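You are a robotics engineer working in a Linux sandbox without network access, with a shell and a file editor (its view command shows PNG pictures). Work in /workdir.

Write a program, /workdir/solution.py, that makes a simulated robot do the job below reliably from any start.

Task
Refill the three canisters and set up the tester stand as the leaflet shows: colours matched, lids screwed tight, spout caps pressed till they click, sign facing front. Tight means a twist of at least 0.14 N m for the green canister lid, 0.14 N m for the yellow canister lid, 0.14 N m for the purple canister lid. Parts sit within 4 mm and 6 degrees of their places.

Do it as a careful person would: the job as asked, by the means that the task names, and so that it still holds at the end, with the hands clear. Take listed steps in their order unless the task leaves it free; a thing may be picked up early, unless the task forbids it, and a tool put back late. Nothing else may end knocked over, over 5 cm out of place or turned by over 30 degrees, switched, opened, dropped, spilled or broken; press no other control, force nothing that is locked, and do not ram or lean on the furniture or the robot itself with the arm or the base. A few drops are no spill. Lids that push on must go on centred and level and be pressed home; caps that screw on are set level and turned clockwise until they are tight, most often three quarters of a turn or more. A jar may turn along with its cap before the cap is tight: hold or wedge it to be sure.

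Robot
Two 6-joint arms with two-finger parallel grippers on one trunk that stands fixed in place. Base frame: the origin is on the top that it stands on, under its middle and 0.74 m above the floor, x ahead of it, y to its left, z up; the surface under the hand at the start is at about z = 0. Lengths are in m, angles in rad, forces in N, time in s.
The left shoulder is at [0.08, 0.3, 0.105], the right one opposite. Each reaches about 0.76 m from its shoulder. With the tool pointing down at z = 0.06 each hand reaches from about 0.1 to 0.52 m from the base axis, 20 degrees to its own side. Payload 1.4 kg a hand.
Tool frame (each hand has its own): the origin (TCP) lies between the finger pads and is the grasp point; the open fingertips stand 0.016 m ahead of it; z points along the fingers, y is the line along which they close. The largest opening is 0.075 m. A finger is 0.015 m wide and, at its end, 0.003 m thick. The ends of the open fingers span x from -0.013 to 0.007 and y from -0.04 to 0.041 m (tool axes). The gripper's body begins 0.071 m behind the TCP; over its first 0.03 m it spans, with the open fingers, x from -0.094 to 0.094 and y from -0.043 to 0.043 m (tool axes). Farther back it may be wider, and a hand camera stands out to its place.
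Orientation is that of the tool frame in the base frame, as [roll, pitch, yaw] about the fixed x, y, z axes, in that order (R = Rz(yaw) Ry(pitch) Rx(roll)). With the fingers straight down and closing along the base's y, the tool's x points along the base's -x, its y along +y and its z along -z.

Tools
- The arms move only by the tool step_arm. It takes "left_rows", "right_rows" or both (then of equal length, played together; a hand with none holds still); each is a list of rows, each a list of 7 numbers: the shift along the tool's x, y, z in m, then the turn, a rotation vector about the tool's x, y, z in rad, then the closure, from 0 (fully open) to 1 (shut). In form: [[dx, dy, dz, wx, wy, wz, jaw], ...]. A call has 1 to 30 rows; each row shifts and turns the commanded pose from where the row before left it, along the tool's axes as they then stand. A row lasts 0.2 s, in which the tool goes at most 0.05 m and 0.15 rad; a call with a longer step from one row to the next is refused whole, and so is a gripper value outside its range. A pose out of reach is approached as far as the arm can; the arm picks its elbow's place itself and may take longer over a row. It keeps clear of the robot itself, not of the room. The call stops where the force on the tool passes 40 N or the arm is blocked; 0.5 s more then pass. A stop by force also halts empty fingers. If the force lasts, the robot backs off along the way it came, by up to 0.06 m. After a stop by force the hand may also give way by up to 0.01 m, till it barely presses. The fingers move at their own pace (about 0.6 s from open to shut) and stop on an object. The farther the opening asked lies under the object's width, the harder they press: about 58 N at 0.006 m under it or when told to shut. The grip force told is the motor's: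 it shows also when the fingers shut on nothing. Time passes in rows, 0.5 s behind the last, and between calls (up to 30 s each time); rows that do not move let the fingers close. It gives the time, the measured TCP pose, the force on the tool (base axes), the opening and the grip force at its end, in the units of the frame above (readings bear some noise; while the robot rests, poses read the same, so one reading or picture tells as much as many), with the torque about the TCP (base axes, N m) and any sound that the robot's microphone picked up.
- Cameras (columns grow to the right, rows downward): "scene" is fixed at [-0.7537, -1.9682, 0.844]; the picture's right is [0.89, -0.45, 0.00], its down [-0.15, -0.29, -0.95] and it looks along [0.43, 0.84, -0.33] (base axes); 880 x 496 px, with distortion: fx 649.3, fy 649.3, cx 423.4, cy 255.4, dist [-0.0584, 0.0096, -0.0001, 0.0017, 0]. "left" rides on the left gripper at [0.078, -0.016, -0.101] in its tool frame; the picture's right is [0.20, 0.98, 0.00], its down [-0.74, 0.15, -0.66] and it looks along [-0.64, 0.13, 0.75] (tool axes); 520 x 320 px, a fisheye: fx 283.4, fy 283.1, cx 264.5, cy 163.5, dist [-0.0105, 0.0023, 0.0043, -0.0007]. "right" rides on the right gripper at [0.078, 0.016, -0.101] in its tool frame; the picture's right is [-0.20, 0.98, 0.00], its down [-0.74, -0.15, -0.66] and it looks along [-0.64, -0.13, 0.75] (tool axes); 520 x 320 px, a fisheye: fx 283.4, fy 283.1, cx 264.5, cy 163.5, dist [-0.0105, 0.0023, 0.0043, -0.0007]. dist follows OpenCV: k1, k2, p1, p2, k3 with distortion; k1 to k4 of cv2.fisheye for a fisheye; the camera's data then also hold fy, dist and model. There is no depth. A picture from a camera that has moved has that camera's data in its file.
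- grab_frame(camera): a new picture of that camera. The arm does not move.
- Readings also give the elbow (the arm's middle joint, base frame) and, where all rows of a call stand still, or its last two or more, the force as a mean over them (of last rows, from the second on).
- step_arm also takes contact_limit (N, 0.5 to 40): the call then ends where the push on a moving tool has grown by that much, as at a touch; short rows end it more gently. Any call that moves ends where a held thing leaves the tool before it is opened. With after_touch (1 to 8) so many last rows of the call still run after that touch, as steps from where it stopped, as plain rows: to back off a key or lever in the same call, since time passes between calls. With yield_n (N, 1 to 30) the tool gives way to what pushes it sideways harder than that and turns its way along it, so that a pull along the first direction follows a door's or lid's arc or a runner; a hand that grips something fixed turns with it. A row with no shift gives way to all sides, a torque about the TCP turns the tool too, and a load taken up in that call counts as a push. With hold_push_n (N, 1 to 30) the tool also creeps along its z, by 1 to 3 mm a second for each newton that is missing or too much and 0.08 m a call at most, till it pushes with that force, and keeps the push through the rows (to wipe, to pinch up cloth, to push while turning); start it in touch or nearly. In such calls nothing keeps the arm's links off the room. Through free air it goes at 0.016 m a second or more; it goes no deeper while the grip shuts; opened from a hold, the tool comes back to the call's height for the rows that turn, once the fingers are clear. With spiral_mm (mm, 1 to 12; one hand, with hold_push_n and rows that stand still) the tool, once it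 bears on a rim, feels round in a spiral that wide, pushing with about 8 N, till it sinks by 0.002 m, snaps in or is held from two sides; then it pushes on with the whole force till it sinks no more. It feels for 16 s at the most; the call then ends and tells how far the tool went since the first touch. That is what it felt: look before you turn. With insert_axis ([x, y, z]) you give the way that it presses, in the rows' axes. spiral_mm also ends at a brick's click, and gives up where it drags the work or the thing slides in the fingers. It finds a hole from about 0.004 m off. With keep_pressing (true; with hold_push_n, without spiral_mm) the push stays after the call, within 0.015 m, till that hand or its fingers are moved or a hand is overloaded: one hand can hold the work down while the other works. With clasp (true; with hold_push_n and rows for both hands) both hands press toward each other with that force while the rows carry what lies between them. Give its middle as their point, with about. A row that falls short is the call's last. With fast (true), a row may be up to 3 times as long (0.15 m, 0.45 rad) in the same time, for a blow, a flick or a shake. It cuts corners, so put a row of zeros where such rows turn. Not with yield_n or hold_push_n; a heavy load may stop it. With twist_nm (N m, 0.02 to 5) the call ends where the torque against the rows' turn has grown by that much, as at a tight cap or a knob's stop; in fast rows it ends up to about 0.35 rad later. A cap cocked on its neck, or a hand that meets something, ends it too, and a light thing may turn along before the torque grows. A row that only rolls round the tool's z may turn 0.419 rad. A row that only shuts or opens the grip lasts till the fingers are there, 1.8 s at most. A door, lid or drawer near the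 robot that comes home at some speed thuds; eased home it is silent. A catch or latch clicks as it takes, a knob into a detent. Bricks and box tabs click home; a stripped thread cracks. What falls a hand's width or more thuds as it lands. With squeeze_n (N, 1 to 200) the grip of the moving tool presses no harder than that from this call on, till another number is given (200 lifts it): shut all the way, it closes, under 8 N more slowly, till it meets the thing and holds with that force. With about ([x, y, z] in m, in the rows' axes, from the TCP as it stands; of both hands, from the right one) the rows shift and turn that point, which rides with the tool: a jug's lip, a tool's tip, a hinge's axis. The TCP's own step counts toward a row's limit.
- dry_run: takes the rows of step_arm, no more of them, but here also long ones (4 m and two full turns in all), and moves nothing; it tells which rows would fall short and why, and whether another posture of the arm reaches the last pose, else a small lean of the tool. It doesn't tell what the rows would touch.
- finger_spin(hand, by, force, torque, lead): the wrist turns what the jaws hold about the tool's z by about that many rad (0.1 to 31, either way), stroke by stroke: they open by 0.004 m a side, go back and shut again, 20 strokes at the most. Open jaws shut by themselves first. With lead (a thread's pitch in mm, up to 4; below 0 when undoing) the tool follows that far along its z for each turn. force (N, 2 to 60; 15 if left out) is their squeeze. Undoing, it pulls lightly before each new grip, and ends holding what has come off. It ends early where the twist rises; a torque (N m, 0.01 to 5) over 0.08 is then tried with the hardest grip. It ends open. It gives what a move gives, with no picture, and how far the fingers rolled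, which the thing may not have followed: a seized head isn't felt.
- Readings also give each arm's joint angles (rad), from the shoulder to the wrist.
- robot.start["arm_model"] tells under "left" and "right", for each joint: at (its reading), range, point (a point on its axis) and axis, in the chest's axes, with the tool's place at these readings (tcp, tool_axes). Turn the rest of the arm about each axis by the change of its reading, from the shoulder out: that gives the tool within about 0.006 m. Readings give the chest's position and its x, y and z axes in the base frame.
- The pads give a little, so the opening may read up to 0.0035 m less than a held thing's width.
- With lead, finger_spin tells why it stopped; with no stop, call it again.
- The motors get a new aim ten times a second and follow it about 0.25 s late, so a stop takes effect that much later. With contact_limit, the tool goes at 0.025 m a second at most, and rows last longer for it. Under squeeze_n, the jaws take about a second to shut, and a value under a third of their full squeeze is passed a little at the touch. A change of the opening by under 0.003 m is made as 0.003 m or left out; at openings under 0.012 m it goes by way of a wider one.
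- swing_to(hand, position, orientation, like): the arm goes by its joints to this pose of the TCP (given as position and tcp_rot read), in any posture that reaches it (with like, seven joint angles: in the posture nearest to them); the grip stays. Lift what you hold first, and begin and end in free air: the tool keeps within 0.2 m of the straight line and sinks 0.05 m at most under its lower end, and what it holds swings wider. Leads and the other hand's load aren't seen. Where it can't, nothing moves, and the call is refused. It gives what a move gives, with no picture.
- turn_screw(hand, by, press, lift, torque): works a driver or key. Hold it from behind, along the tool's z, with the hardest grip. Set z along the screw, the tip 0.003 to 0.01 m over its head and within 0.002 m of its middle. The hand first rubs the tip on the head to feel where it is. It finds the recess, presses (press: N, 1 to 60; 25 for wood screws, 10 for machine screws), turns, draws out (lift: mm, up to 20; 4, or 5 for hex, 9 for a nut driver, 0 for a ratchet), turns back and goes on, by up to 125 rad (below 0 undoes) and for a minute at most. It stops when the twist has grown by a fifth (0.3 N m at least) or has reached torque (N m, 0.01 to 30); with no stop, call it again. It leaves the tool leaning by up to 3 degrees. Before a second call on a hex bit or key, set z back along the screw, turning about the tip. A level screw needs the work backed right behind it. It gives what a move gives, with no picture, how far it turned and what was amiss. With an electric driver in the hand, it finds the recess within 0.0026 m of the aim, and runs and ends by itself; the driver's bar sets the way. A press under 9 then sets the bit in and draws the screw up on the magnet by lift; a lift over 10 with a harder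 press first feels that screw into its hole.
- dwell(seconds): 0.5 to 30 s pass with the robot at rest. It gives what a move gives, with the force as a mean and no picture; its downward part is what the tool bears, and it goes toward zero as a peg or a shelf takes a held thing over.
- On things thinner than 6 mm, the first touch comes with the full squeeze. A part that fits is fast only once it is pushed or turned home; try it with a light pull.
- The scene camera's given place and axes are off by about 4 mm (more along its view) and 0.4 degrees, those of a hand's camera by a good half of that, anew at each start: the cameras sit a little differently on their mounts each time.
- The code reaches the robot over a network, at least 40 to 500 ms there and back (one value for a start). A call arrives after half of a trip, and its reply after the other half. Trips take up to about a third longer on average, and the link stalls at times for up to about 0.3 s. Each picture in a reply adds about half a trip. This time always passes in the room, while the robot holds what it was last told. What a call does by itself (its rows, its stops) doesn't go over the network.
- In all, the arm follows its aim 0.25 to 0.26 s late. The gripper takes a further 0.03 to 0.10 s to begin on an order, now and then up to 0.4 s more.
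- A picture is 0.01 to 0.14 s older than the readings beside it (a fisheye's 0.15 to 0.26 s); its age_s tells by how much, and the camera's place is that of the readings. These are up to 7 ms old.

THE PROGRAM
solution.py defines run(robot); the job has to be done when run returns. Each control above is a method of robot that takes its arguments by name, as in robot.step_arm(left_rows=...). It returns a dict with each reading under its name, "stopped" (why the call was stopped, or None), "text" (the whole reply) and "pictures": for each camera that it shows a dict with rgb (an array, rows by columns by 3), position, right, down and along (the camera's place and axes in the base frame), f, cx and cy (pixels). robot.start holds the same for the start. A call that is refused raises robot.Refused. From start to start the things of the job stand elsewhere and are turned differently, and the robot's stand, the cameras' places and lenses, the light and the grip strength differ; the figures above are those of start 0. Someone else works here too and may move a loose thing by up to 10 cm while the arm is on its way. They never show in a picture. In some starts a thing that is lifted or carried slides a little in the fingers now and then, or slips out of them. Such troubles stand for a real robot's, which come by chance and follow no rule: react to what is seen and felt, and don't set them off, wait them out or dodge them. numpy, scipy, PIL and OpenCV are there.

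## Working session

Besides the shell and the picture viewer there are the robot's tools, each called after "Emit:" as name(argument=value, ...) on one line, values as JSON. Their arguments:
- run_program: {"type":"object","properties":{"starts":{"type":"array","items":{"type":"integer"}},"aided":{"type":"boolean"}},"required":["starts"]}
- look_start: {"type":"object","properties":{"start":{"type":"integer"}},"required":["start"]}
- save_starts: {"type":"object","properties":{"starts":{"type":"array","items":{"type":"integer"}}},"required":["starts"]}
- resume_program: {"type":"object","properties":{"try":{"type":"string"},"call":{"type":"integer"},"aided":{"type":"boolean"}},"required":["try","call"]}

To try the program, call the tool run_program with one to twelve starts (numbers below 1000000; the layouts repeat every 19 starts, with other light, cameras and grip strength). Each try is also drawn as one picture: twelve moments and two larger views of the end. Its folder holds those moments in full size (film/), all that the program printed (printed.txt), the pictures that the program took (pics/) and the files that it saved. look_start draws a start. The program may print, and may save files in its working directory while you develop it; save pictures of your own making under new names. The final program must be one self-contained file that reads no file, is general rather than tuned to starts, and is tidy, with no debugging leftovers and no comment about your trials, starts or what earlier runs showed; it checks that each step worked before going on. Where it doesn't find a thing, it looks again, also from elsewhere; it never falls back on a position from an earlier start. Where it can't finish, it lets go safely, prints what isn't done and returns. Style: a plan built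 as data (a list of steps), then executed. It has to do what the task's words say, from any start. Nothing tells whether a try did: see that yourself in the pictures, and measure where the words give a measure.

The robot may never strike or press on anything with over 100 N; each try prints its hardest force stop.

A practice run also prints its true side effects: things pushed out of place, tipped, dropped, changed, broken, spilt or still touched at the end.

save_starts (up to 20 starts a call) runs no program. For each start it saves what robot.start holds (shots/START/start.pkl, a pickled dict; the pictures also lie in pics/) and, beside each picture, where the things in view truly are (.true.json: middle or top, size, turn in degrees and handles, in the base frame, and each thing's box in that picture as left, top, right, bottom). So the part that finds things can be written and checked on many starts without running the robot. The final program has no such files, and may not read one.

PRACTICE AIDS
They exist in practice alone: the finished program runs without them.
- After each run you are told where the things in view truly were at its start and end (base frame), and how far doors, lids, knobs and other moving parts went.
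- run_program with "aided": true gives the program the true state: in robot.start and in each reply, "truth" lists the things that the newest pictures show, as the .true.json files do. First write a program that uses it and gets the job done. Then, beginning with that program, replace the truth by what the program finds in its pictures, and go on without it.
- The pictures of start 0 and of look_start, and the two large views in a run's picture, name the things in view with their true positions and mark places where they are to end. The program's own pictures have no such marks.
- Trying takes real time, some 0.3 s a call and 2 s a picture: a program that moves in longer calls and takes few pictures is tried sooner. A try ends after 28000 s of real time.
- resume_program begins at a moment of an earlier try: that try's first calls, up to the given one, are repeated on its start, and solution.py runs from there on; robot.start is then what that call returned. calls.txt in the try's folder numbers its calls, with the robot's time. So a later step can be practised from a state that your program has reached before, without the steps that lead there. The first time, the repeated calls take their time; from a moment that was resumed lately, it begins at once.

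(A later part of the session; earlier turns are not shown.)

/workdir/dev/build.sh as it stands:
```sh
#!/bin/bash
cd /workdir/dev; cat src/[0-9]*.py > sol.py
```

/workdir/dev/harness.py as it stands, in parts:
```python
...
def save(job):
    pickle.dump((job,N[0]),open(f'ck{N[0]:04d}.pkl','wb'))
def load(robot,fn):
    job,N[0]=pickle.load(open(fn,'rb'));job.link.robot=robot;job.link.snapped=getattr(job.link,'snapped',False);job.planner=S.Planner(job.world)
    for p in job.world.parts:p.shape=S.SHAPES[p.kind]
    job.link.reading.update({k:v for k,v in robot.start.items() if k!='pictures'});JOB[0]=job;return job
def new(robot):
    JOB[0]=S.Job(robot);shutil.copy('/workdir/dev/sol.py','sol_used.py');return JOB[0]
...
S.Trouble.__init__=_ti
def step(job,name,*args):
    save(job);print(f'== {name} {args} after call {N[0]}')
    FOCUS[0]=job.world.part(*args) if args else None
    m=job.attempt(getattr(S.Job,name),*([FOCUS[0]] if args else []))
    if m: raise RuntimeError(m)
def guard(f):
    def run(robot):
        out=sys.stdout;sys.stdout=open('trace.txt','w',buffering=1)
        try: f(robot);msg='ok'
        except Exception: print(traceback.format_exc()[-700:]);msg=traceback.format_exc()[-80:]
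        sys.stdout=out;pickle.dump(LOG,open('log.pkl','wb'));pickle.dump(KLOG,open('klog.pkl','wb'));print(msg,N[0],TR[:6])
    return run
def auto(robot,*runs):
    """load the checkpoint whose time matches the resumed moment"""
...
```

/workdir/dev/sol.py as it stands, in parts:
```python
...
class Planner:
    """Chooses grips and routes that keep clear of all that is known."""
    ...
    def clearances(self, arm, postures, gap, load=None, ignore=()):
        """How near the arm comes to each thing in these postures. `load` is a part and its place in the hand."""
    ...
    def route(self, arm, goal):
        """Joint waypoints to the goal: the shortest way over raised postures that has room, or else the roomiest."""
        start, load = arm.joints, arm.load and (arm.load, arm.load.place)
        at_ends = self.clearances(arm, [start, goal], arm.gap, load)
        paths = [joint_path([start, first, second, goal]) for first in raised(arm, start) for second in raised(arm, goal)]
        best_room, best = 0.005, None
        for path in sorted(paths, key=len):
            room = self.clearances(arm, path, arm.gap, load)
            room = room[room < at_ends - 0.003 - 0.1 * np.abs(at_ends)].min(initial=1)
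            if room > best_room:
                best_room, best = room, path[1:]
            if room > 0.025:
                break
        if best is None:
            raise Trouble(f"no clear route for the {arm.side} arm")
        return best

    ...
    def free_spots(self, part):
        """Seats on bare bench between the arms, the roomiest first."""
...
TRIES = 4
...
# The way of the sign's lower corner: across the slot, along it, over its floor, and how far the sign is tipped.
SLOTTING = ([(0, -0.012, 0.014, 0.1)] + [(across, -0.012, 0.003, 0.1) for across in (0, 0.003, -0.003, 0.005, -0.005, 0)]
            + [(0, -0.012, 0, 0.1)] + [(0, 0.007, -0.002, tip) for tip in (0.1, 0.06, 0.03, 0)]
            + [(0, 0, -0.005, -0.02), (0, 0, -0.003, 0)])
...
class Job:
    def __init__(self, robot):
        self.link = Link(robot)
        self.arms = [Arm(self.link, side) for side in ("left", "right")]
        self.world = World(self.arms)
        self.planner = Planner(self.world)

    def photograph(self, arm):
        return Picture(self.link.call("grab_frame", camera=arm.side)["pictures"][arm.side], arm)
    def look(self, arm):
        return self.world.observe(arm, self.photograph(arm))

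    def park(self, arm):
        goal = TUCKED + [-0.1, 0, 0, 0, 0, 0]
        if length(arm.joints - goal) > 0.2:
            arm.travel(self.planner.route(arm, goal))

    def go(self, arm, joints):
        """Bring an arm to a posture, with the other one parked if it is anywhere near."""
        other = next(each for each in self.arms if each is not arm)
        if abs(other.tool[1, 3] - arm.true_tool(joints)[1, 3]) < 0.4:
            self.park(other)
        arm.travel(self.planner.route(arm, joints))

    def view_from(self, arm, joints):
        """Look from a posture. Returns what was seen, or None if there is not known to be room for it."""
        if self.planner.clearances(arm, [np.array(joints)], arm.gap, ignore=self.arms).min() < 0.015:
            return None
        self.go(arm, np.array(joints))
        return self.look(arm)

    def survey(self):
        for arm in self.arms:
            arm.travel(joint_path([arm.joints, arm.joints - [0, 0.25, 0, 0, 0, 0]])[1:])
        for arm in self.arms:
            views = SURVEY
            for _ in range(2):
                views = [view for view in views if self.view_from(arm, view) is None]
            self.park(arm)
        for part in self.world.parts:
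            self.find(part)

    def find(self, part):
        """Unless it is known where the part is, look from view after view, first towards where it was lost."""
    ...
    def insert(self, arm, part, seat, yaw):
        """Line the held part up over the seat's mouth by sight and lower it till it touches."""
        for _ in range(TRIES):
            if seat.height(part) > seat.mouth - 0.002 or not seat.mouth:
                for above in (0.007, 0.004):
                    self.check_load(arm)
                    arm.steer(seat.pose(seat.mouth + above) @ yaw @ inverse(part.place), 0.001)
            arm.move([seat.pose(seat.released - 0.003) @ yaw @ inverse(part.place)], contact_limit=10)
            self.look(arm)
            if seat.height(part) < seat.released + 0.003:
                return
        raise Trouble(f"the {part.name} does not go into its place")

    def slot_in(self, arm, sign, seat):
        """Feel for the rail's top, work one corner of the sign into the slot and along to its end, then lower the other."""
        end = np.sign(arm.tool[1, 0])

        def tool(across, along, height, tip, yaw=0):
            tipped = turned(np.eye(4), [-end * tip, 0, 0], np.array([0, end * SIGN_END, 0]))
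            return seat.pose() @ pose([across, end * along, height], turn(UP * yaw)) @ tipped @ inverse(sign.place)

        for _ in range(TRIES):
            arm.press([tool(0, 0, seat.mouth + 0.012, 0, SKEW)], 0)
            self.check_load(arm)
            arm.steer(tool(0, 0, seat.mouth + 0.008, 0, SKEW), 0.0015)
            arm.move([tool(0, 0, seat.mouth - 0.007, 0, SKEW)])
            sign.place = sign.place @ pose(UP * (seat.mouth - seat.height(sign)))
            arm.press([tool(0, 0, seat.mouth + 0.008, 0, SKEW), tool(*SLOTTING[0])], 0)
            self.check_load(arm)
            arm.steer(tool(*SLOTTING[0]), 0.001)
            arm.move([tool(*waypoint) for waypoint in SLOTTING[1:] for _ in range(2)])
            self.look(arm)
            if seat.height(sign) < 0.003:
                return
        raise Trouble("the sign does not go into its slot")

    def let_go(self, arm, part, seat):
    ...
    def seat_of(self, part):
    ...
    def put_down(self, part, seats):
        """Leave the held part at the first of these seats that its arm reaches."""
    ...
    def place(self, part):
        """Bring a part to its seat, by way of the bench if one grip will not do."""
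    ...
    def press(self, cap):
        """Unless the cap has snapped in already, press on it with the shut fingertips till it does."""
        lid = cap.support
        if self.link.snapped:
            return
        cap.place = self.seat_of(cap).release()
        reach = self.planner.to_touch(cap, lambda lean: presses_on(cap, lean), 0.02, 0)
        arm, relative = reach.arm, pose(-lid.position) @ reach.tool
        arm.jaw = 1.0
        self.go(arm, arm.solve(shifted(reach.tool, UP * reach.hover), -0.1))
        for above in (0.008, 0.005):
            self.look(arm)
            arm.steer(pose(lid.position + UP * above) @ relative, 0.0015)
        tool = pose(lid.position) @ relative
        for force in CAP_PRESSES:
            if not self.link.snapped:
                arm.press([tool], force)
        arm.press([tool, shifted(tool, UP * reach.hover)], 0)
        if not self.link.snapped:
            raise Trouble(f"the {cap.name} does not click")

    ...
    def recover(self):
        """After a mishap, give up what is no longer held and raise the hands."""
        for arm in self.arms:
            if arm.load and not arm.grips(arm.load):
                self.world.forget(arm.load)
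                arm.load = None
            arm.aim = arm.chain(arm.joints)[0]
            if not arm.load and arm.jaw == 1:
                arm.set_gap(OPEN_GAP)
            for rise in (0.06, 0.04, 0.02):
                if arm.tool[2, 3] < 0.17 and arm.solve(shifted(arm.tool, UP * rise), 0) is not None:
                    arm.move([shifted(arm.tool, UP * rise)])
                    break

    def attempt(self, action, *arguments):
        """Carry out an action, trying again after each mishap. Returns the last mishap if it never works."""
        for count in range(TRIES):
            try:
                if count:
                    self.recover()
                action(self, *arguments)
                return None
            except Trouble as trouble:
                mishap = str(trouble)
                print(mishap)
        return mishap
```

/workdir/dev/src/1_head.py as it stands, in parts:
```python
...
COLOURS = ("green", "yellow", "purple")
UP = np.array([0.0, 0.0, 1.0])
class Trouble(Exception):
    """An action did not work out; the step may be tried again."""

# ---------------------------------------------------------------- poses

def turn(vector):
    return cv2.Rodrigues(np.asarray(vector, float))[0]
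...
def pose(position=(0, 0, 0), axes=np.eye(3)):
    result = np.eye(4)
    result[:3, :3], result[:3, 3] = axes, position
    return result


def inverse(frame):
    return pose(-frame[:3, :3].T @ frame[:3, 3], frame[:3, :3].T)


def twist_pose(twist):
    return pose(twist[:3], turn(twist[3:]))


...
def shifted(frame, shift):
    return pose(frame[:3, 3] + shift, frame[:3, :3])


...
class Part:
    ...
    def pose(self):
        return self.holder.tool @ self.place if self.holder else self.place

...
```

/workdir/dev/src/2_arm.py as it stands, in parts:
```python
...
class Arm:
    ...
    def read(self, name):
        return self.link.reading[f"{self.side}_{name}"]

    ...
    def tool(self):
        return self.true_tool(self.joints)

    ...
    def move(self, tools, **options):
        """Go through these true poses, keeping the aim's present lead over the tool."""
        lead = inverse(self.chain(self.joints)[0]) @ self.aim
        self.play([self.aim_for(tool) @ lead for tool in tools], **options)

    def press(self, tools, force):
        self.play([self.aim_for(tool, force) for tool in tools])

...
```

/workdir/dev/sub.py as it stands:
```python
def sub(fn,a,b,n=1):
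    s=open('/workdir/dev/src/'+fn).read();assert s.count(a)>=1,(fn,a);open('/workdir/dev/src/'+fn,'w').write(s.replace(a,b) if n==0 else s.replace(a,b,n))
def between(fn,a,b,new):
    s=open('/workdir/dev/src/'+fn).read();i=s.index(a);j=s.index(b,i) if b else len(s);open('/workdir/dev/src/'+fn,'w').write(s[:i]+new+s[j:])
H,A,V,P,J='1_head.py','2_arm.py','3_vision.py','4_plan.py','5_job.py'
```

```bash
cd /workdir; d=$(ls -d runs/*_start5 | tail -1); grep -vE "travel" $d/trace.txt | cut -c1-170
```

```text
loaded /workdir/runs/021_start5/ck0507.pkl
== place ('sign', 'red') after call 507
#509 look r d1.3/0.14 [ sta glid ylid rsig] true[0.167, 0.059, 0.028] tilt0
#510 ace/take/approach/move 2 r p[163.1 55.  61. ] F[0. 0. 2.] M[-0.06, 0.04, -0.02] g40.2/0.0 
#511 ke/approach/steer/move 1 r p[163.4 54.3 52.8] F[-1. -1. -0.] M[-0.01, -0.04, 0.0] g40.2/0.0 
#512 ke/approach/steer/move 1 r p[163.5 54.3 52.8] F[-0. -1. -1.] M[-0.04, 0.06, -0.02] g40.2/0.0 
#513 look r d0.7/0.06 [ sta ylid ycan rsig] true[0.167, 0.059, 0.028] tilt0
#514 ke/approach/steer/move 1 r p[161.7 54.9 52.2] F[-0. -2. -1.] M[0.04, -0.02, -0.02] g40.2/0.0 
#515 ke/approach/steer/move 1 r p[162.4 55.7 53.6] F[-1. -2. -1.] M[0.01, -0.03, 0.01] g40.2/0.1 
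#516 lace/take/grip/set_gap 1 {'squeeze_n': 40} r p[162.3 55.8 53.6] F[ 1. 0. -1.] M[-0.01, 0.01, -0.02] g2.0/55.1 
#517 ttempt/place/take/move 1 r p[162.9 56.8 86.9] F[ 1. -0. -2.] M[0.06, -0.01, 0.0] g2.0/33.5 
#518 look r d0.4/0.09 [ sta glid ylid ycan rsig] held[-1.4 -0.2 5.4] true[0.167, 0.06, 0.06] tilt0
#520 put_down/slot_in/press 1 r p[268.4 27.5 80.2] F[-0. 0. 2.] M[-0.07, 0.01, 0.01] g2.0/33.6 
#521 look r d1.1/0.21 [ sta ylid plid rsig] seat[ 1.7 0.9 26.7] tilt[-0.4 -0. ] held[-1.5 -0.2 5. ] true[0.272, 0.031, 0.054] tilt1
#522 own/slot_in/steer/move 1 r p[267.5 27.1 68.7] F[-1. -1. 1.] M[-0.05, 0.01, -0.03] g2.0/33.7 
#523 own/slot_in/steer/move 1 r p[268.3 27.3 70. ] F[-1. -0. -0.] M[-0.03, -0.01, 0.0] g2.0/33.6 
#524 /put_down/slot_in/move 1 r p[268.7 29.2 63.5] F[1. 1. 5.] M[-0.25, 0.0, 0.02] g2.0/33.9 
#525 put_down/slot_in/press 2 r p[270.4 34.2 72.5] F[2. 1. 0.] M[-0.06, 0.04, 0.01] g2.0/33.5 
#526 look r d0.4/0.18 [ sta ylid plid rsig] seat[ 2.3 9.8 18.5] tilt[ 0.2 -4.2] held[-1.4 -0.2 5.4] true[0.273, 0.038, 0.047] tilt5
#527 own/slot_in/steer/move 1 r p[267.1 32.7 74.2] F[2. 3. 1.] M[-0.09, -0.02, 0.0] g2.0/33.7 
#528 own/slot_in/steer/move 1 r p[266.5 34.9 74.4] F[1. 2. 0.] M[-0.06, -0.02, 0.04] g2.0/33.7 
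#529 /put_down/slot_in/move 26 r p[268.6 38.6 66.8] F[1. 3. 7.] M[-0.3, 0.03, 0.02] g2.0/33.6 
#530 look r d0.7/0.11 [ sta ylid plid rsig] seat[ 2.5 13.8 14.4] tilt[-1.5 -3. ] held[-1.5 -0.2 5.1] true[0.272, 0.042, 0.043] tilt4
#531 put_down/slot_in/press 1 r p[266.2 25.1 71.5] F[-2. -2. -2.] M[0.02, -0.01, -0.06] g2.0/33.7 
#532 look r d0.2/0.06 [ sta ylid plid rsig] seat[-1.6 -2.7 18.3] tilt[0.2 0.7] held[-1.6 -0.2 4.8] true[0.269, 0.027, 0.046] tilt0
#533 own/slot_in/steer/move 1 r p[267.8 28.2 74. ] F[-2. -3. -2.] M[-0.04, 0.01, -0.05] g2.0/34.3 
#534 own/slot_in/steer/move 1 r p[268.9 29.7 74.1] F[-2. -0. 0.] M[-0.02, -0.03, -0.05] g2.0/34.2 
#535 /put_down/slot_in/move 1 r p[268.7 29.2 63.6] F[2. 4. 8.] M[-0.38, 0.05, 0.0] g2.3/33.3 
#536 put_down/slot_in/press 2 r p[268.3 35.7 72.5] F[2. 4. 1.] M[-0.05, 0.0, 0.03] g2.0/33.6 
#537 look r d0.2/0.06 [ sta ylid plid rsig] seat[ 0.9 11.8 18.7] tilt[ 0.3 -4.4] held[-1.4 -0.2 5.6] true[0.271, 0.04, 0.047] tilt5
#538 own/slot_in/steer/move 1 r p[268.  34.5 74.6] F[3. 4. 1.] M[-0.04, -0.01, 0.0] g2.0/33.9 
#539 /put_down/slot_in/move 26 r p[266.7 27.3 55. ] F[ 0. -0. 1.] M[-0.09, 0.03, 0.05] g2.0/34.1 
#540 look r d0.7/0.11 [ sta ylid plid rsig] seat[ 0.2 -0.  1.3] tilt[ 0. -0.6] held[-1.5 -0.2 5.4] true[0.27, 0.029, 0.03] tilt1
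#541 ut_down/let_go/set_gap 1 r p[268.3 26.5 55. ] F[0. 1. 1.] M[-0.02, 0.0, 0.01] g17.2/0.0 
#542 look r d0.5/0.11 [ sta ylid plid rsig] seat[ 0.1 -0.  0.2] tilt[0.5 0. ] true[0.27, 0.03, 0.029] tilt0
#543 e/put_down/let_go/move 1 r p[266.3 25.3 80.1] F[-1. -2. -1.] M[0.05, -0.03, 0.01] g17.2/0.1 
#544 look r d0.4/0.07 [ sta ylid plid rsig] seat[ 0.1 -0.  0.3] tilt[0.4 0. ] true[0.27, 0.03, 0.029] tilt0
== straighten ('sign', 'red') after call 544
```

```bash
cd /workdir/dev; python - <<'E'
from sub import *
between(J,'SLOTTING = (','SKEW,','''SLOTTING = np.array([(0.0025, -0.012, 0.014, 0.1), (0.0025, -0.012, 0.004, 0.1), (-0.006, -0.012, 0.004, 0.1),
                     (-0.016, -0.012, 0.004, 0.1), (0, -0.012, 0.002, 0.1), (0, 0.012, 0.002, 0.1), (0, 0.012, 0, 0.04),
                     (0, 0.012, -0.002, -0.02), (0, 0, -0.005, -0.02), (0, 0, -0.003, 0)])
''')
sub(J,'arm.move([tool(*waypoint) for waypoint in SLOTTING[1:] for _ in range(2)])','arm.move([tool(*row) for leg in zip(SLOTTING, SLOTTING[1:]) for row in np.linspace(*leg, 4)[1:]])')
E
./build.sh; cd ..; cat > solution.py <<'E'
import sys;sys.path.insert(0,'/workdir/dev')
from ex import *
@guard
def run(robot):
    job=auto(robot,'021_start5');W=job.world;sign=H.FOCUS[0]=W.sign;seat=job.seat_of(sign);arm=sign.holder
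    rng=np.random.default_rng(0);p0=sign.place.copy()
    for k in range(8):
        print('== trial',k)
        sign.place=p0@S.twist_pose(rng.normal(size=6)*[.0003,.002,.002,.015,0,.004])
        job.slot_in(arm,sign,seat)
        if k<7: arm.press([seat.pose(.01)@S.inverse(sign.place),seat.pose(.04)@S.inverse(sign.place)],0)
    job.let_go(arm,sign,seat)
    step(job,'straighten','sign','red');save(job)
E
```

```text
(no output)
```

Emit:
resume_program(try="021_start5", call=520, aided=true)

```text
start 5: the program ran to its end; ended at 1042 s after 95 calls; force stops 0; side effects: none; picture: runs/024_start5/film.png
truly, at the start (base frame, m): green wipes canister middle [0.415, 0.334, 0.05], turned -91.0 degrees; green banded wipes roll middle [0.168, -0.121, 0.051], turned -60.0 degrees; yellow wipes canister middle [0.414, 0.424, 0.05], turned -52.0 degrees; yellow banded wipes roll middle [0.426, 0.036, 0.051], turned 80.0 degrees; purple wipes canister middle [0.452, 0.18, 0.05], turned -180.0 degrees; purple banded wipes roll middle [0.401, -0.269, 0.051], turned 162.0 degrees; tester sign middle [0.167, 0.059, 0.028], turned -100.0 degrees; green canister lid middle [0.305, 0.476, 0.012], turned -97.0 degrees; green spout cap middle [0.376, -0.166, 0.007], turned -164.0 degrees; yellow canister lid middle [0.207, 0.222, 0.012], turned -72.0 degrees; yellow spout cap middle [0.296, -0.166, 0.007], turned -12.0 degrees; purple canister lid middle [0.325, 0.333, 0.012], turned -84.0 degrees; purple spout cap middle [0.332, -0.317, 0.007], turned -108.0 degrees; black end cap middle [0.315, -0.525, 0.009], turned -98.0 degrees; tester stand leaflet middle [0.589, -0.08, 0.133], turned -91.0 degrees; slotted block middle [0.167, 0.059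, 0.008], turned -100.0 degrees
truly, at the end (base frame, m): green wipes canister middle [0.336, 0.125, 0.056], turned 14.0 degrees; yellow wipes canister middle [0.336, 0.03, 0.056], turned 73.0 degrees; purple wipes canister middle [0.335, -0.065, 0.056], turned -45.0 degrees; tester sign middle [0.27, 0.03, 0.029], turned -90.0 degrees; green canister lid middle [0.336, 0.125, 0.104], turned -156.0 degrees; green spout cap middle [0.336, 0.125, 0.117], turned 90.0 degrees; yellow canister lid middle [0.336, 0.03, 0.104], turned -140.0 degrees; yellow spout cap middle [0.336, 0.03, 0.117], turned 3.0 degrees; purple canister lid middle [0.335, -0.065, 0.104], turned -49.0 degrees; purple spout cap middle [0.335, -0.065, 0.117], turned -77.0 degrees; slotted block middle [0.165, 0.06, 0.008], turned -101.0 degrees; tester stand leaflet middle [0.589, -0.08, 0.133], turned -91.0 degrees; black end cap middle [0.315, -0.525, 0.009], turned -98.0 degrees
ok 615 []
```

```bash
cd /workdir; d=$(ls -d runs/*_start5 | tail -1); grep -E -A1 "==|move 27|TROUBLE|let_go" $d/trace.txt | grep -E "==|look|TROUBLE" | sed 's/\[ sta[^]]*\]//' | cut -c1-150
```

```text
== trial 0
#530 look l d0.6/0.17  seat[ 0.2 -0.7 0.6] tilt[-0.4 0.7] held[-1.2 -0.  4.9] true[0.27, 0.031, 0.029] tilt0
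== trial 1
#541 look l d0.7/0.14  seat[ 0.6 2.5 -0.4] tilt[0.1 0.3] held[1.9 0.3 6.1] true[0.27, 0.03, 0.029] tilt0
== trial 2
#552 look l d0.5/0.10  seat[-0.  0. -0.6] tilt[0.3 0.4] held[-0.8 -0.6 6.2] true[0.27, 0.031, 0.029] tilt1
== trial 3
#564 look l d0.7/0.17  seat[ 0.2 1.4 -0.5] tilt[-0.4 0. ] held[0.4 0.1 7.1] true[0.27, 0.03, 0.03] tilt1
== trial 4
#576 look l d0.5/0.08  seat[ 0.8 0.1 -0.2] tilt[-0.4 0.3] held[-0.  0.3 5.6] true[0.27, 0.03, 0.029] tilt0
== trial 5
#588 look l d0.3/0.09  seat[ 0. -1.5 -0.8] tilt[ 0.6 -0.2] held[-1.6 -0.3 6. ] true[0.27, 0.03, 0.029] tilt1
== trial 6
#599 look l d1.1/0.25  seat[ 0.2 -1.3 -1. ] tilt[0. 0.8] held[-2. -0.2 6.7] true[0.27, 0.031, 0.029] tilt1
== trial 7
#611 look l d0.8/0.19  seat[ 0.6 1. -0.1] tilt[-0.1 0.4] held[0.9 0.4 5.4] true[0.27, 0.03, 0.029] tilt0
#613 look l d0.3/0.35  seat[-0.  0.4 -0.1] tilt[-0.2 -0. ] true[0.27, 0.03, 0.029] tilt0
#615 look l d0.6/0.03  seat[ 0.  0.4 -0.1] tilt[-0.2 -0. ] true[0.27, 0.03, 0.029] tilt0
== straighten ('sign', 'red') after call 615
```

```bash
cd /workdir/dev; python - <<'E'
from sub import *
between(J,'    def view_from','    def survey','''    def view_from(self, arm, joints):
        """Look from a posture. Returns what was seen, or None if there is not known to be room for it."""
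        if self.planner.clearances(arm, [np.array(joints)], arm.gap, ignore=self.arms).min() < 0.015:
            return None
        try:
            self.go(arm, np.array(joints))
        except NoRoute:
            return None
        return self.look(arm)

''')
sub(H,'''

# ---------------------------------------------------------------- poses''','''

class NoRoute(Trouble):
    """The arm cannot get there without touching something."""


# ---------------------------------------------------------------- poses''')
sub(P,'raise Trouble(f"no clear route','raise NoRoute(f"no clear route')
sub(J,'''        for _ in range(TRIES):
            seat = self.seat_of(part)
''','''        self.find(self.world.stand)
        for _ in range(TRIES):
            seat = self.seat_of(part)
''')
sub(J,'''        lid = cap.support
        if self.link.snapped:
            return
''','''        lid = cap.support
        if self.link.snapped:
            return
''')
between(J,'    def attempt(self',None,'''    def free_hands(self):
        """Set down whatever is still held."""
        for arm in self.arms:
            if arm.load:
                self.put_down(arm.load, self.planner.free_spots(arm.load))

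    def stand_back(self):
        for arm in self.arms:
            self.park(arm)

    def attempt(self, action, *arguments):
        """Carry out an action, trying again after each mishap. Returns whether it worked."""
        for _ in range(TRIES):
            try:
                if self.upset:
                    self.recover()
                action(self, *arguments)
                return True
            except Trouble as trouble:
                self.upset = True
                print(f"Mishap: {trouble}")
        return False

    def execute(self, plan):
        """Work through the steps. Once one fails, the later ones of its colour are left out."""
        given_up = set()
        for action, kind, colour in plan:
            part = self.world.part(kind, colour)
            if colour in given_up or not self.attempt(action, part):
                print(f"Not done: {action.__name__} the {part.name}")
                given_up.add(colour)
                self.attempt(Job.free_hands)
        self.attempt(Job.stand_back)


# ---------------------------------------------------------------- the job, in the leaflet's order

PLAN = ([(Job.place, kind, colour) for kind in ("canister", "roll") for colour in COLOURS]
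        + [(action, "lid", colour) for colour in COLOURS for action in (Job.place, Job.screw)]
        + [(action, "cap", colour) for colour in COLOURS for action in (Job.place, Job.press)]
        + [(action, "sign", "red") for action in (Job.place, Job.straighten)])


def run(robot):
    job = Job(robot)
    job.attempt(Job.survey)
    job.execute(PLAN)
''')
sub(J,'''        self.planner = Planner(self.world)
''','''        self.planner = Planner(self.world)
        self.upset = False
''')
sub(J,'''                    arm.move([shifted(arm.tool, UP * rise)])
                    break
''','''                    arm.move([shifted(arm.tool, UP * rise)])
                    break
        self.upset = False
''')
s=open('harness.py').read()
i=s.index('def step(job');j=s.index('def guard')
s=s[:i]+'''_att=S.Job.attempt
STOP=[True]
def attempt(self,action,*args):
    save(self);print(f'== {action.__name__} {[a.name for a in args]} after call {N[0]} t={self.link.reading["time"]:.0f}')
    FOCUS[0]=args[0] if args else None
    ok=_att(self,action,*args)
    if not ok and STOP[0]: save(self);raise RuntimeError('step failed')
    return ok
S.Job.attempt=attempt
def step(job,name,*args): job.attempt(getattr(S.Job,name),*([job.world.part(*args)] if args else []))
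def rest(job,name,kind,colour):
    job.execute(S.PLAN[[(a.__name__,k,c) for a,k,c in S.PLAN].index((name,kind,colour)):])
def full(robot):
    job=new(robot);job.attempt(S.Job.survey);job.execute(S.PLAN);save(job)
'''+s[j:]
s=s.replace("job.link.snapped=getattr(job.link,'snapped',False);","job.link.snapped=getattr(job.link,'snapped',False);job.upset=getattr(job,'upset',False);")
open('harness.py','w').write(s)
E
./build.sh; cat > full.py <<'E'
import sys;sys.path.insert(0,'/workdir/dev')
from harness import *
run=guard(full)
E
cp full.py ../solution.py; python -c "import harness"; df -h /workdir | tail -1; du -sh ../runs/017_start5
```

```text
/dev/vda        252G  2.6G   79G   4% /
139M	../runs/017_start5
```

Emit:
run_program(starts=[2,3,4,6,7,8,11,18], aided=true)

```text
start 2: the program ran to its end; ended at 462 s after 247 calls; force stops 0; side effects: none; picture: runs/025_start2/film.png
truly, at the start (base frame, m): green wipes canister middle [0.405, 0.139, 0.05], turned -92.0 degrees; green banded wipes roll middle [0.181, -0.502, 0.051], turned -131.0 degrees; yellow wipes canister middle [0.497, 0.226, 0.05], turned -33.0 degrees; yellow banded wipes roll middle [0.252, -0.671, 0.051], turned 139.0 degrees; purple wipes canister middle [0.395, 0.044, 0.05], turned -1.0 degrees; purple banded wipes roll middle [0.172, -0.31, 0.051], turned 149.0 degrees; tester sign middle [0.172, -0.197, 0.028], turned -117.0 degrees; green canister lid middle [0.245, 0.254, 0.012], turned -91.0 degrees; green spout cap middle [0.334, -0.385, 0.007], turned -86.0 degrees; yellow canister lid middle [0.145, 0.015, 0.012], turned -110.0 degrees; yellow spout cap middle [0.321, -0.471, 0.007], turned -27.0 degrees; purple canister lid middle [0.3, 0.144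, 0.012], turned -124.0 degrees; purple spout cap middle [0.322, -0.584, 0.007], turned -76.0 degrees; tester stand leaflet middle [0.573, -0.142, 0.133], turned -96.0 degrees; slotted block middle [0.172, -0.197, 0.008], turned -117.0 degrees
truly, at the end (base frame, m): green wipes canister middle [0.336, -0.075, 0.056], turned -106.0 degrees; green banded wipes roll middle [0.334, -0.074, 0.061], turned -26.0 degrees; yellow wipes canister middle [0.336, -0.171, 0.056], turned 178.0 degrees; yellow banded wipes roll middle [0.338, -0.171, 0.061], turned -137.0 degrees; purple wipes canister middle [0.337, -0.265, 0.056], turned -32.0 degrees; purple banded wipes roll middle [0.172, -0.31, 0.051], turned 149.0 degrees; tester sign middle [0.172, -0.197, 0.028], turned -117.0 degrees; green canister lid middle [0.245, 0.254, 0.012], turned -91.0 degrees; green spout cap middle [0.334, -0.385, 0.007], turned -86.0 degrees; yellow canister lid middle [0.145, 0.015, 0.012], turned -110.0 degrees; yellow spout cap middle [0.321, -0.471, 0.007], turned -27.0 degrees; purple canister lid middle [0.3, 0.144, 0.012], turned -124.0 degrees; purple spout cap middle [0.322, -0.584, 0.007], turned -76.0 degrees; slotted block middle [0.172, -0.197, 0.008], turned -117.0 degrees; tester stand leaflet middle [0.573, -0.142, 0.133], turned -96.0 degrees; black end cap middle [0.315, -0.725, 0.009], turned -98.0 degrees
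                    ^^^^^^^^^^^^^^^^^^^^^^^^^^^^^^^^^
RuntimeError: step failed
 247 ['178:the purple roll is not where it was', '201:the purple roll is not where it was', '224:the purple roll is not where it was', '247:the purple roll is not where it was']

start 3: the program ran to its end; ended at 914 s after 554 calls; force stops 0; side effects: none; picture: runs/025_start3/film.png
truly, at the start (base frame, m): green wipes canister middle [0.452, 0.226, 0.05], turned -97.0 degrees; green banded wipes roll middle [0.199, -0.396, 0.051], turned -108.0 degrees; yellow wipes canister middle [0.418, 0.368, 0.05], turned -47.0 degrees; yellow banded wipes roll middle [0.432, -0.244, 0.051], turned -25.0 degrees; purple wipes canister middle [0.399, 0.128, 0.05], turned -7.0 degrees; purple banded wipes roll middle [0.13, -0.084, 0.051], turned 84.0 degrees; tester sign middle [0.207, 0.022, 0.028], turned -82.0 degrees; green canister lid middle [0.198, 0.336, 0.012], turned 50.0 degrees; green spout cap middle [0.236, -0.262, 0.007], turned 9.0 degrees; yellow canister lid middle [0.211, 0.166, 0.012], turned -68.0 degrees; yellow spout cap middle [0.362, -0.281, 0.007], turned -58.0 degrees; purple canister lid middle [0.367, 0.27, 0.012], turned -103.0 degrees; purple spout cap middle [0.386, -0.388, 0.007], turned -34.0 degrees; tester stand leaflet middle [0.595, -0.143, 0.133], turned -84.0 degrees; slotted block middle [0.207, 0.022, 0.008], turned -82.0 degrees; black end cap middle [0.315, -0.625, 0.009], turned -98.0 degrees
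truly, at the end (base frame, m): green wipes canister middle [0.336, 0.025, 0.056], turned 11.0 degrees; yellow wipes canister middle [0.337, -0.07, 0.056], turned 61.0 degrees; yellow banded wipes roll middle [0.336, -0.071, 0.061], turned -173.0 degrees; purple wipes canister middle [0.336, -0.165, 0.056], turned 55.0 degrees; tester sign middle [0.27, -0.071, 0.029], turned -90.0 degrees; green canister lid middle [0.337, 0.025, 0.104], turned 83.0 degrees; green spout cap middle [0.337, 0.025, 0.117], turned -170.0 degrees; yellow canister lid middle [0.337, -0.07, 0.104], turned 85.0 degrees; yellow spout cap middle [0.337, -0.07, 0.117], turned -28.0 degrees; purple canister lid middle [0.336, -0.165, 0.104], turned 108.0 degrees; purple spout cap middle [0.336, -0.165, 0.117], turned 71.0 degrees
ok 554 []

start 4: the program ran to its end; ended at 492 s after 355 calls; force stops 0; side effects: testers lid purple is still touched; picture: runs/025_start4/film.png
truly, at the start (base frame, m): green wipes canister middle [0.431, 0.33, 0.05], turned 20.0 degrees; green banded wipes roll middle [0.366, -0.369, 0.051], turned 17.0 degrees; yellow wipes canister middle [0.407, 0.424, 0.05], turned -23.0 degrees; yellow banded wipes roll middle [0.503, -0.402, 0.051], turned 80.0 degrees; purple wipes canister middle [0.449, 0.22, 0.05], turned -74.0 degrees; purple banded wipes roll middle [0.417, -0.138, 0.051], turned 59.0 degrees; tester sign middle [0.178, -0.021, 0.028], turned -72.0 degrees; green canister lid middle [0.184, 0.354, 0.012], turned -94.0 degrees; green spout cap middle [0.18, -0.19, 0.007], turned -112.0 degrees; yellow canister lid middle [0.226, 0.218, 0.012], turned -107.0 degrees; yellow spout cap middle [0.208, -0.296, 0.007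], turned -112.0 degrees; purple canister lid middle [0.321, 0.252, 0.012], turned -98.0 degrees; purple spout cap middle [0.389, -0.234, 0.007], turned -126.0 degrees; black end cap middle [0.315, -0.525, 0.009], turned -98.0 degrees; tester stand leaflet middle [0.607, 0.106, 0.133], turned -94.0 degrees; blue label back middle [0.355, -0.625, 0.009], turned -86.0 degrees
truly, at the end (base frame, m): green wipes canister middle [0.336, 0.124, 0.056], turned 116.0 degrees; green banded wipes roll middle [0.335, 0.123, 0.061], turned -127.0 degrees; yellow wipes canister middle [0.336, 0.031, 0.056], turned 100.0 degrees; yellow banded wipes roll middle [0.337, 0.03, 0.061], turned -37.0 degrees; purple wipes canister middle [0.336, -0.065, 0.056], turned -134.0 degrees; purple banded wipes roll middle [0.336, -0.063, 0.061], turned 75.0 degrees; tester sign middle [0.178, -0.021, 0.028], turned -72.0 degrees; green canister lid middle [0.336, 0.124, 0.104], turned -73.0 degrees; green spout cap middle [0.18, -0.19, 0.007], turned -112.0 degrees; yellow canister lid middle [0.336, 0.031, 0.104], turned 152.0 degrees; yellow spout cap middle [0.208, -0.296, 0.007], turned -112.0 degrees; purple canister lid middle [0.317, 0.255, 0.174], turned -98.0 degrees; purple spout cap middle [0.389, -0.234, 0.007], turned -126.0 degrees; tester stand leaflet middle [0.607, 0.106, 0.133], turned -94.0 degrees; slotted block middle [0.178, -0.021, 0.008], turned -72.0 degrees
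                    ^^^^^^^^^^^^^^^^^^^^^^^^^^^^^^^^^
RuntimeError: step failed
 355 ['353:there is nowhere to put the purple lid', '354:there is nowhere to put the purple lid', '355:there is nowhere to put the purple lid', '355:there is nowhere to put the purple lid']

start 6: the program ran to its end; ended at 900 s after 609 calls; force stops 0; side effects: none; picture: runs/025_start6/film.png
truly, at the start (base frame, m): green wipes canister middle [0.531, 0.343, 0.05], turned -74.0 degrees; green banded wipes roll middle [0.5, -0.331, 0.051], turned 117.0 degrees; yellow wipes canister middle [0.408, 0.517, 0.05], turned 124.0 degrees; yellow banded wipes roll middle [0.344, -0.207, 0.051], turned 96.0 degrees; purple wipes canister middle [0.399, 0.294, 0.05], turned 7.0 degrees; purple banded wipes roll middle [0.145, 0.005, 0.051], turned -149.0 degrees; tester sign middle [0.184, 0.157, 0.028], turned -74.0 degrees; green canister lid middle [0.196, 0.453, 0.012], turned -121.0 degrees; green spout cap middle [0.215, -0.107, 0.007], turned 130.0 degrees; yellow canister lid middle [0.285, 0.288, 0.012], turned -96.0 degrees; yellow spout cap middle [0.352, -0.135, 0.007], turned -176.0 degrees; purple canister lid middle [0.306, 0.412, 0.012], turned -100.0 degrees; purple spout cap middle [0.319, -0.308, 0.007], turned -120.0 degrees; black end cap middle [0.315, -0.475, 0.009], turned -98.0 degrees; slotted block middle [0.184, 0.157, 0.008], turned -74.0 degrees; blue label back middle [0.355, -0.575, 0.009], turned -86.0 degrees
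truly, at the end (base frame, m): green wipes canister middle [0.335, 0.174, 0.056], turned 47.0 degrees; yellow wipes canister middle [0.336, 0.08, 0.056], turned -156.0 degrees; purple wipes canister middle [0.337, -0.015, 0.056], turned 175.0 degrees; tester sign middle [0.271, 0.08, 0.029], turned -90.0 degrees; green canister lid middle [0.335, 0.174, 0.104], turned -90.0 degrees; green spout cap middle [0.335, 0.174, 0.117], turned -114.0 degrees; yellow canister lid middle [0.336, 0.08, 0.104], turned -1.0 degrees; yellow spout cap middle [0.336, 0.08, 0.117], turned -161.0 degrees; purple canister lid middle [0.337, -0.015, 0.104], turned -53.0 degrees; purple spout cap middle [0.337, -0.015, 0.117], turned -179.0 degrees; black end cap middle [0.315, -0.475, 0.009], turned -98.0 degrees; slotted block middle [0.183, 0.156, 0.008], turned -75.0 degrees
ok 609 []

start 7: the program ran to its end; ended at 762 s after 537 calls; force stops 0; side effects: none; picture: runs/025_start7/film.png
truly, at the start (base frame, m): green wipes canister middle [0.41, 0.639, 0.05], turned -96.0 degrees; green banded wipes roll middle [0.096, 0.089, 0.051], turned -128.0 degrees; yellow wipes canister middle [0.404, 0.751, 0.05], turned -71.0 degrees; yellow banded wipes roll middle [0.224, 0.005, 0.051], turned 129.0 degrees; purple wipes canister middle [0.377, 0.539, 0.05], turned -89.0 degrees; purple banded wipes roll middle [0.183, 0.202, 0.051], turned 102.0 degrees; tester sign middle [0.2, 0.429, 0.028], turned -89.0 degrees; green canister lid middle [0.27, 0.738, 0.012], turned -104.0 degrees; green spout cap middle [0.293, 0.141, 0.007], turned -116.0 degrees; yellow canister lid middle [0.285, 0.526, 0.012], turned -83.0 degrees; yellow spout cap middle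 [0.382, 0.125, 0.007], turned -40.0 degrees; purple canister lid middle [0.259, 0.628, 0.012], turned -158.0 degrees; purple spout cap middle [0.173, -0.137, 0.007], turned 13.0 degrees; blue label back middle [0.355, -0.325, 0.009], turned -86.0 degrees; pink label back middle [0.44, -0.325, 0.009], turned -96.0 degrees; black end cap middle [0.315, -0.225, 0.009], turned -98.0 degrees
truly, at the end (base frame, m): green wipes canister middle [0.335, 0.425, 0.056], turned 14.0 degrees; yellow wipes canister middle [0.335, 0.331, 0.056], turned 21.0 degrees; purple wipes canister middle [0.336, 0.236, 0.056], turned 74.0 degrees; tester sign middle [0.223, 0.327, 0.002], turned -91.0 degrees; green canister lid middle [0.335, 0.425, 0.104], turned -102.0 degrees; green spout cap middle [0.335, 0.425, 0.117], turned -117.0 degrees; yellow canister lid middle [0.335, 0.331, 0.104], turned -128.0 degrees; yellow spout cap middle [0.335, 0.331, 0.117], turned -56.0 degrees; purple canister lid middle [0.336, 0.236, 0.104], turned -61.0 degrees; purple spout cap middle [0.336, 0.236, 0.117], turned -123.0 degrees; blue label back middle [0.355, -0.325, 0.009], turned -86.0 degrees; orange label back middle [0.27, -0.325, 0.009], turned -87.0 degrees; black end cap middle [0.315, -0.225, 0.009], turned -98.0 degrees; pink label back middle [0.44, -0.325, 0.009], turned -96.0 degrees; slotted block middle [0.189, 0.429, 0.008], turned -99.0 degrees; tester stand leaflet middle [0.597, 0.406, 0.133], turned -95.0 degrees
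ok 537 ['92:the purple canister is not where it was']

start 8: the program ran to its end; ended at 499 s after 356 calls; force stops 0; side effects: testers lid purple is still touched; picture: runs/025_start8/film.png
truly, at the start (base frame, m): green wipes canister middle [0.488, 0.295, 0.05], turned -89.0 degrees; green banded wipes roll middle [0.468, -0.355, 0.051], turned -46.0 degrees; yellow wipes canister middle [0.485, 0.416, 0.05], turned 148.0 degrees; yellow banded wipes roll middle [0.373, -0.414, 0.051], turned 120.0 degrees; purple wipes canister middle [0.371, 0.273, 0.05], turned -13.0 degrees; purple banded wipes roll middle [0.284, -0.442, 0.051], turned -86.0 degrees; tester sign middle [0.182, 0.106, 0.028], turned -52.0 degrees; green canister lid middle [0.278, 0.418, 0.012], turned -84.0 degrees; green spout cap middle [0.23, -0.116, 0.007], turned 105.0 degrees; yellow canister lid middle [0.171, 0.235, 0.012], turned -121.0 degrees; yellow spout cap middle [0.132, -0.16, 0.007], turned 72.0 degrees; purple canister lid middle [0.262, 0.29, 0.012], turned -93.0 degrees; purple spout cap middle [0.393, -0.283, 0.007], turned -103.0 degrees; black end cap middle [0.315, -0.525, 0.009], turned -98.0 degrees; slotted block middle [0.182, 0.106, 0.008], turned -52.0 degrees; tester stand leaflet middle [0.585, -0.027, 0.133], turned -102.0 degrees
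truly, at the end (base frame, m): green wipes canister middle [0.336, 0.125, 0.056], turned 66.0 degrees; yellow wipes canister middle [0.335, 0.03, 0.056], turned -118.0 degrees; purple wipes canister middle [0.336, -0.065, 0.056], turned -57.0 degrees; purple banded wipes roll middle [0.335, -0.065, 0.061], turned -10.0 degrees; tester sign middle [0.182, 0.106, 0.028], turned -52.0 degrees; green canister lid middle [0.336, 0.125, 0.104], turned -47.0 degrees; yellow canister lid middle [0.335, 0.03, 0.104], turned -118.0 degrees; yellow spout cap middle [0.132, -0.16, 0.007], turned 72.0 degrees; purple canister lid middle [0.26, 0.29, 0.151], turned -94.0 degrees; purple spout cap middle [0.393, -0.283, 0.007], turned -103.0 degrees; slotted block middle [0.182, 0.106, 0.008], turned -52.0 degrees; black end cap middle [0.315, -0.525, 0.009], turned -98.0 degrees
                    ^^^^^^^^^^^^^^^^^^^^^^^^^^^^^^^^^
RuntimeError: step failed
 356 ['354:there is nowhere to put the purple lid', '355:there is nowhere to put the purple lid', '356:there is nowhere to put the purple lid', '356:there is nowhere to put the purple lid']

start 11: the program ran to its end; ended at 454 s after 346 calls; force stops 0; side effects: testers lid purple is still touched; picture: runs/025_start11/film.png
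truly, at the start (base frame, m): green wipes canister middle [0.386, 0.323, 0.05], turned -83.0 degrees; green banded wipes roll middle [0.156, -0.168, 0.051], turned -38.0 degrees; yellow wipes canister middle [0.483, 0.381, 0.05], turned 178.0 degrees; yellow banded wipes roll middle [0.436, 0.065, 0.051], turned -158.0 degrees; purple wipes canister middle [0.447, 0.195, 0.05], turned -18.0 degrees; purple banded wipes roll middle [0.443, -0.192, 0.051], turned 142.0 degrees; tester sign middle [0.187, 0.106, 0.028], turned -87.0 degrees; green canister lid middle [0.203, 0.41, 0.012], turned 0.0 degrees; green spout cap middle [0.342, -0.201, 0.007], turned -65.0 degrees; yellow canister lid middle [0.273, 0.244, 0.012], turned -78.0 degrees; yellow spout cap middle [0.21, -0.279, 0.007], turned 48.0 degrees; purple canister lid middle [0.292, 0.338, 0.012], turned -72.0 degrees; purple spout cap middle [0.323, -0.333, 0.007], turned -117.0 degrees; black end cap middle [0.315, -0.525, 0.009], turned -98.0 degrees; slotted block middle [0.187, 0.106, 0.008], turned -87.0 degrees; tester stand leaflet middle [0.614, 0.068, 0.133], turned -89.0 degrees
truly, at the end (base frame, m): green wipes canister middle [0.335, 0.125, 0.056], turned 73.0 degrees; green banded wipes roll middle [0.335, 0.126, 0.061], turned -172.0 degrees; yellow wipes canister middle [0.337, 0.03, 0.056], turned -73.0 degrees; yellow banded wipes roll middle [0.338, 0.029, 0.061], turned -34.0 degrees; purple wipes canister middle [0.336, -0.065, 0.056], turned -62.0 degrees; purple banded wipes roll middle [0.335, -0.064, 0.061], turned 172.0 degrees; tester sign middle [0.187, 0.106, 0.028], turned -87.0 degrees; green canister lid middle [0.335, 0.125, 0.104], turned -71.0 degrees; green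 spout cap middle [0.342, -0.201, 0.007], turned -65.0 degrees; yellow canister lid middle [0.337, 0.03, 0.104], turned -61.0 degrees; yellow spout cap middle [0.21, -0.279, 0.007], turned 48.0 degrees; purple canister lid middle [0.289, 0.338, 0.153], turned -72.0 degrees; purple spout cap middle [0.323, -0.333, 0.007], turned -117.0 degrees; slotted block middle [0.187, 0.106, 0.008], turned -87.0 degrees; tester stand leaflet middle [0.614, 0.068, 0.133], turned -89.0 degrees; black end cap middle [0.315, -0.525, 0.009], turned -98.0 degrees
                    ^^^^^^^^^^^^^^^^^^^^^^^^^^^^^^^^^
RuntimeError: step failed
 346 ['344:there is nowhere to put the purple lid', '345:there is nowhere to put the purple lid', '346:there is nowhere to put the purple lid', '346:there is nowhere to put the purple lid']

start 18: the program ran to its end; ended at 860 s after 554 calls; force stops 0; side effects: none; picture: runs/025_start18/film.png
truly, at the start (base frame, m): green wipes canister middle [0.404, 0.44, 0.05], turned -96.0 degrees; green banded wipes roll middle [0.271, -0.239, 0.051], turned -6.0 degrees; yellow wipes canister middle [0.514, 0.537, 0.05], turned -68.0 degrees; yellow banded wipes roll middle [0.459, -0.138, 0.051], turned -140.0 degrees; purple wipes canister middle [0.388, 0.333, 0.05], turned -25.0 degrees; purple banded wipes roll middle [0.104, -0.08, 0.051], turned 108.0 degrees; tester sign middle [0.214, 0.056, 0.028], turned -98.0 degrees; green canister lid middle [0.243, 0.548, 0.012], turned -99.0 degrees; green spout cap middle [0.148, 0.005, 0.007], turned -54.0 degrees; yellow canister lid middle [0.175, 0.206, 0.012], turned -56.0 degrees; yellow spout cap middle [0.213, -0.129, 0.007], turned 154.0 degrees; purple canister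 lid middle [0.288, 0.428, 0.012], turned -13.0 degrees; purple spout cap middle [0.269, -0.31, 0.007], turned -15.0 degrees; tester stand leaflet middle [0.582, 0.242, 0.133], turned -81.0 degrees; black end cap middle [0.315, -0.425, 0.009], turned -98.0 degrees; blue label back middle [0.355, -0.525, 0.009], turned -86.0 degrees
truly, at the end (base frame, m): green wipes canister middle [0.336, 0.224, 0.056], turned -38.0 degrees; yellow wipes canister middle [0.336, 0.131, 0.056], turned -165.0 degrees; purple wipes canister middle [0.336, 0.036, 0.056], turned 113.0 degrees; tester sign middle [0.271, 0.13, 0.029], turned -90.0 degrees; green canister lid middle [0.336, 0.224, 0.104], turned -114.0 degrees; green spout cap middle [0.336, 0.224, 0.117], turned 111.0 degrees; yellow canister lid middle [0.336, 0.131, 0.104], turned 96.0 degrees; yellow spout cap middle [0.336, 0.131, 0.117], turned -175.0 degrees; purple canister lid middle [0.336, 0.036, 0.104], turned 6.0 degrees; purple spout cap middle [0.336, 0.036, 0.117], turned 150.0 degrees; black end cap middle [0.315, -0.425, 0.009], turned -98.0 degrees; tester stand leaflet middle [0.582, 0.242, 0.133], turned -81.0 degrees; blue label back middle [0.355, -0.525, 0.009], turned -86.0 degrees; orange label back middle [0.27, -0.525, 0.009], turned -87.0 degrees
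ok 554 ['120:he purple canister does not go into its place', '152:the green roll does not go into its place']
```

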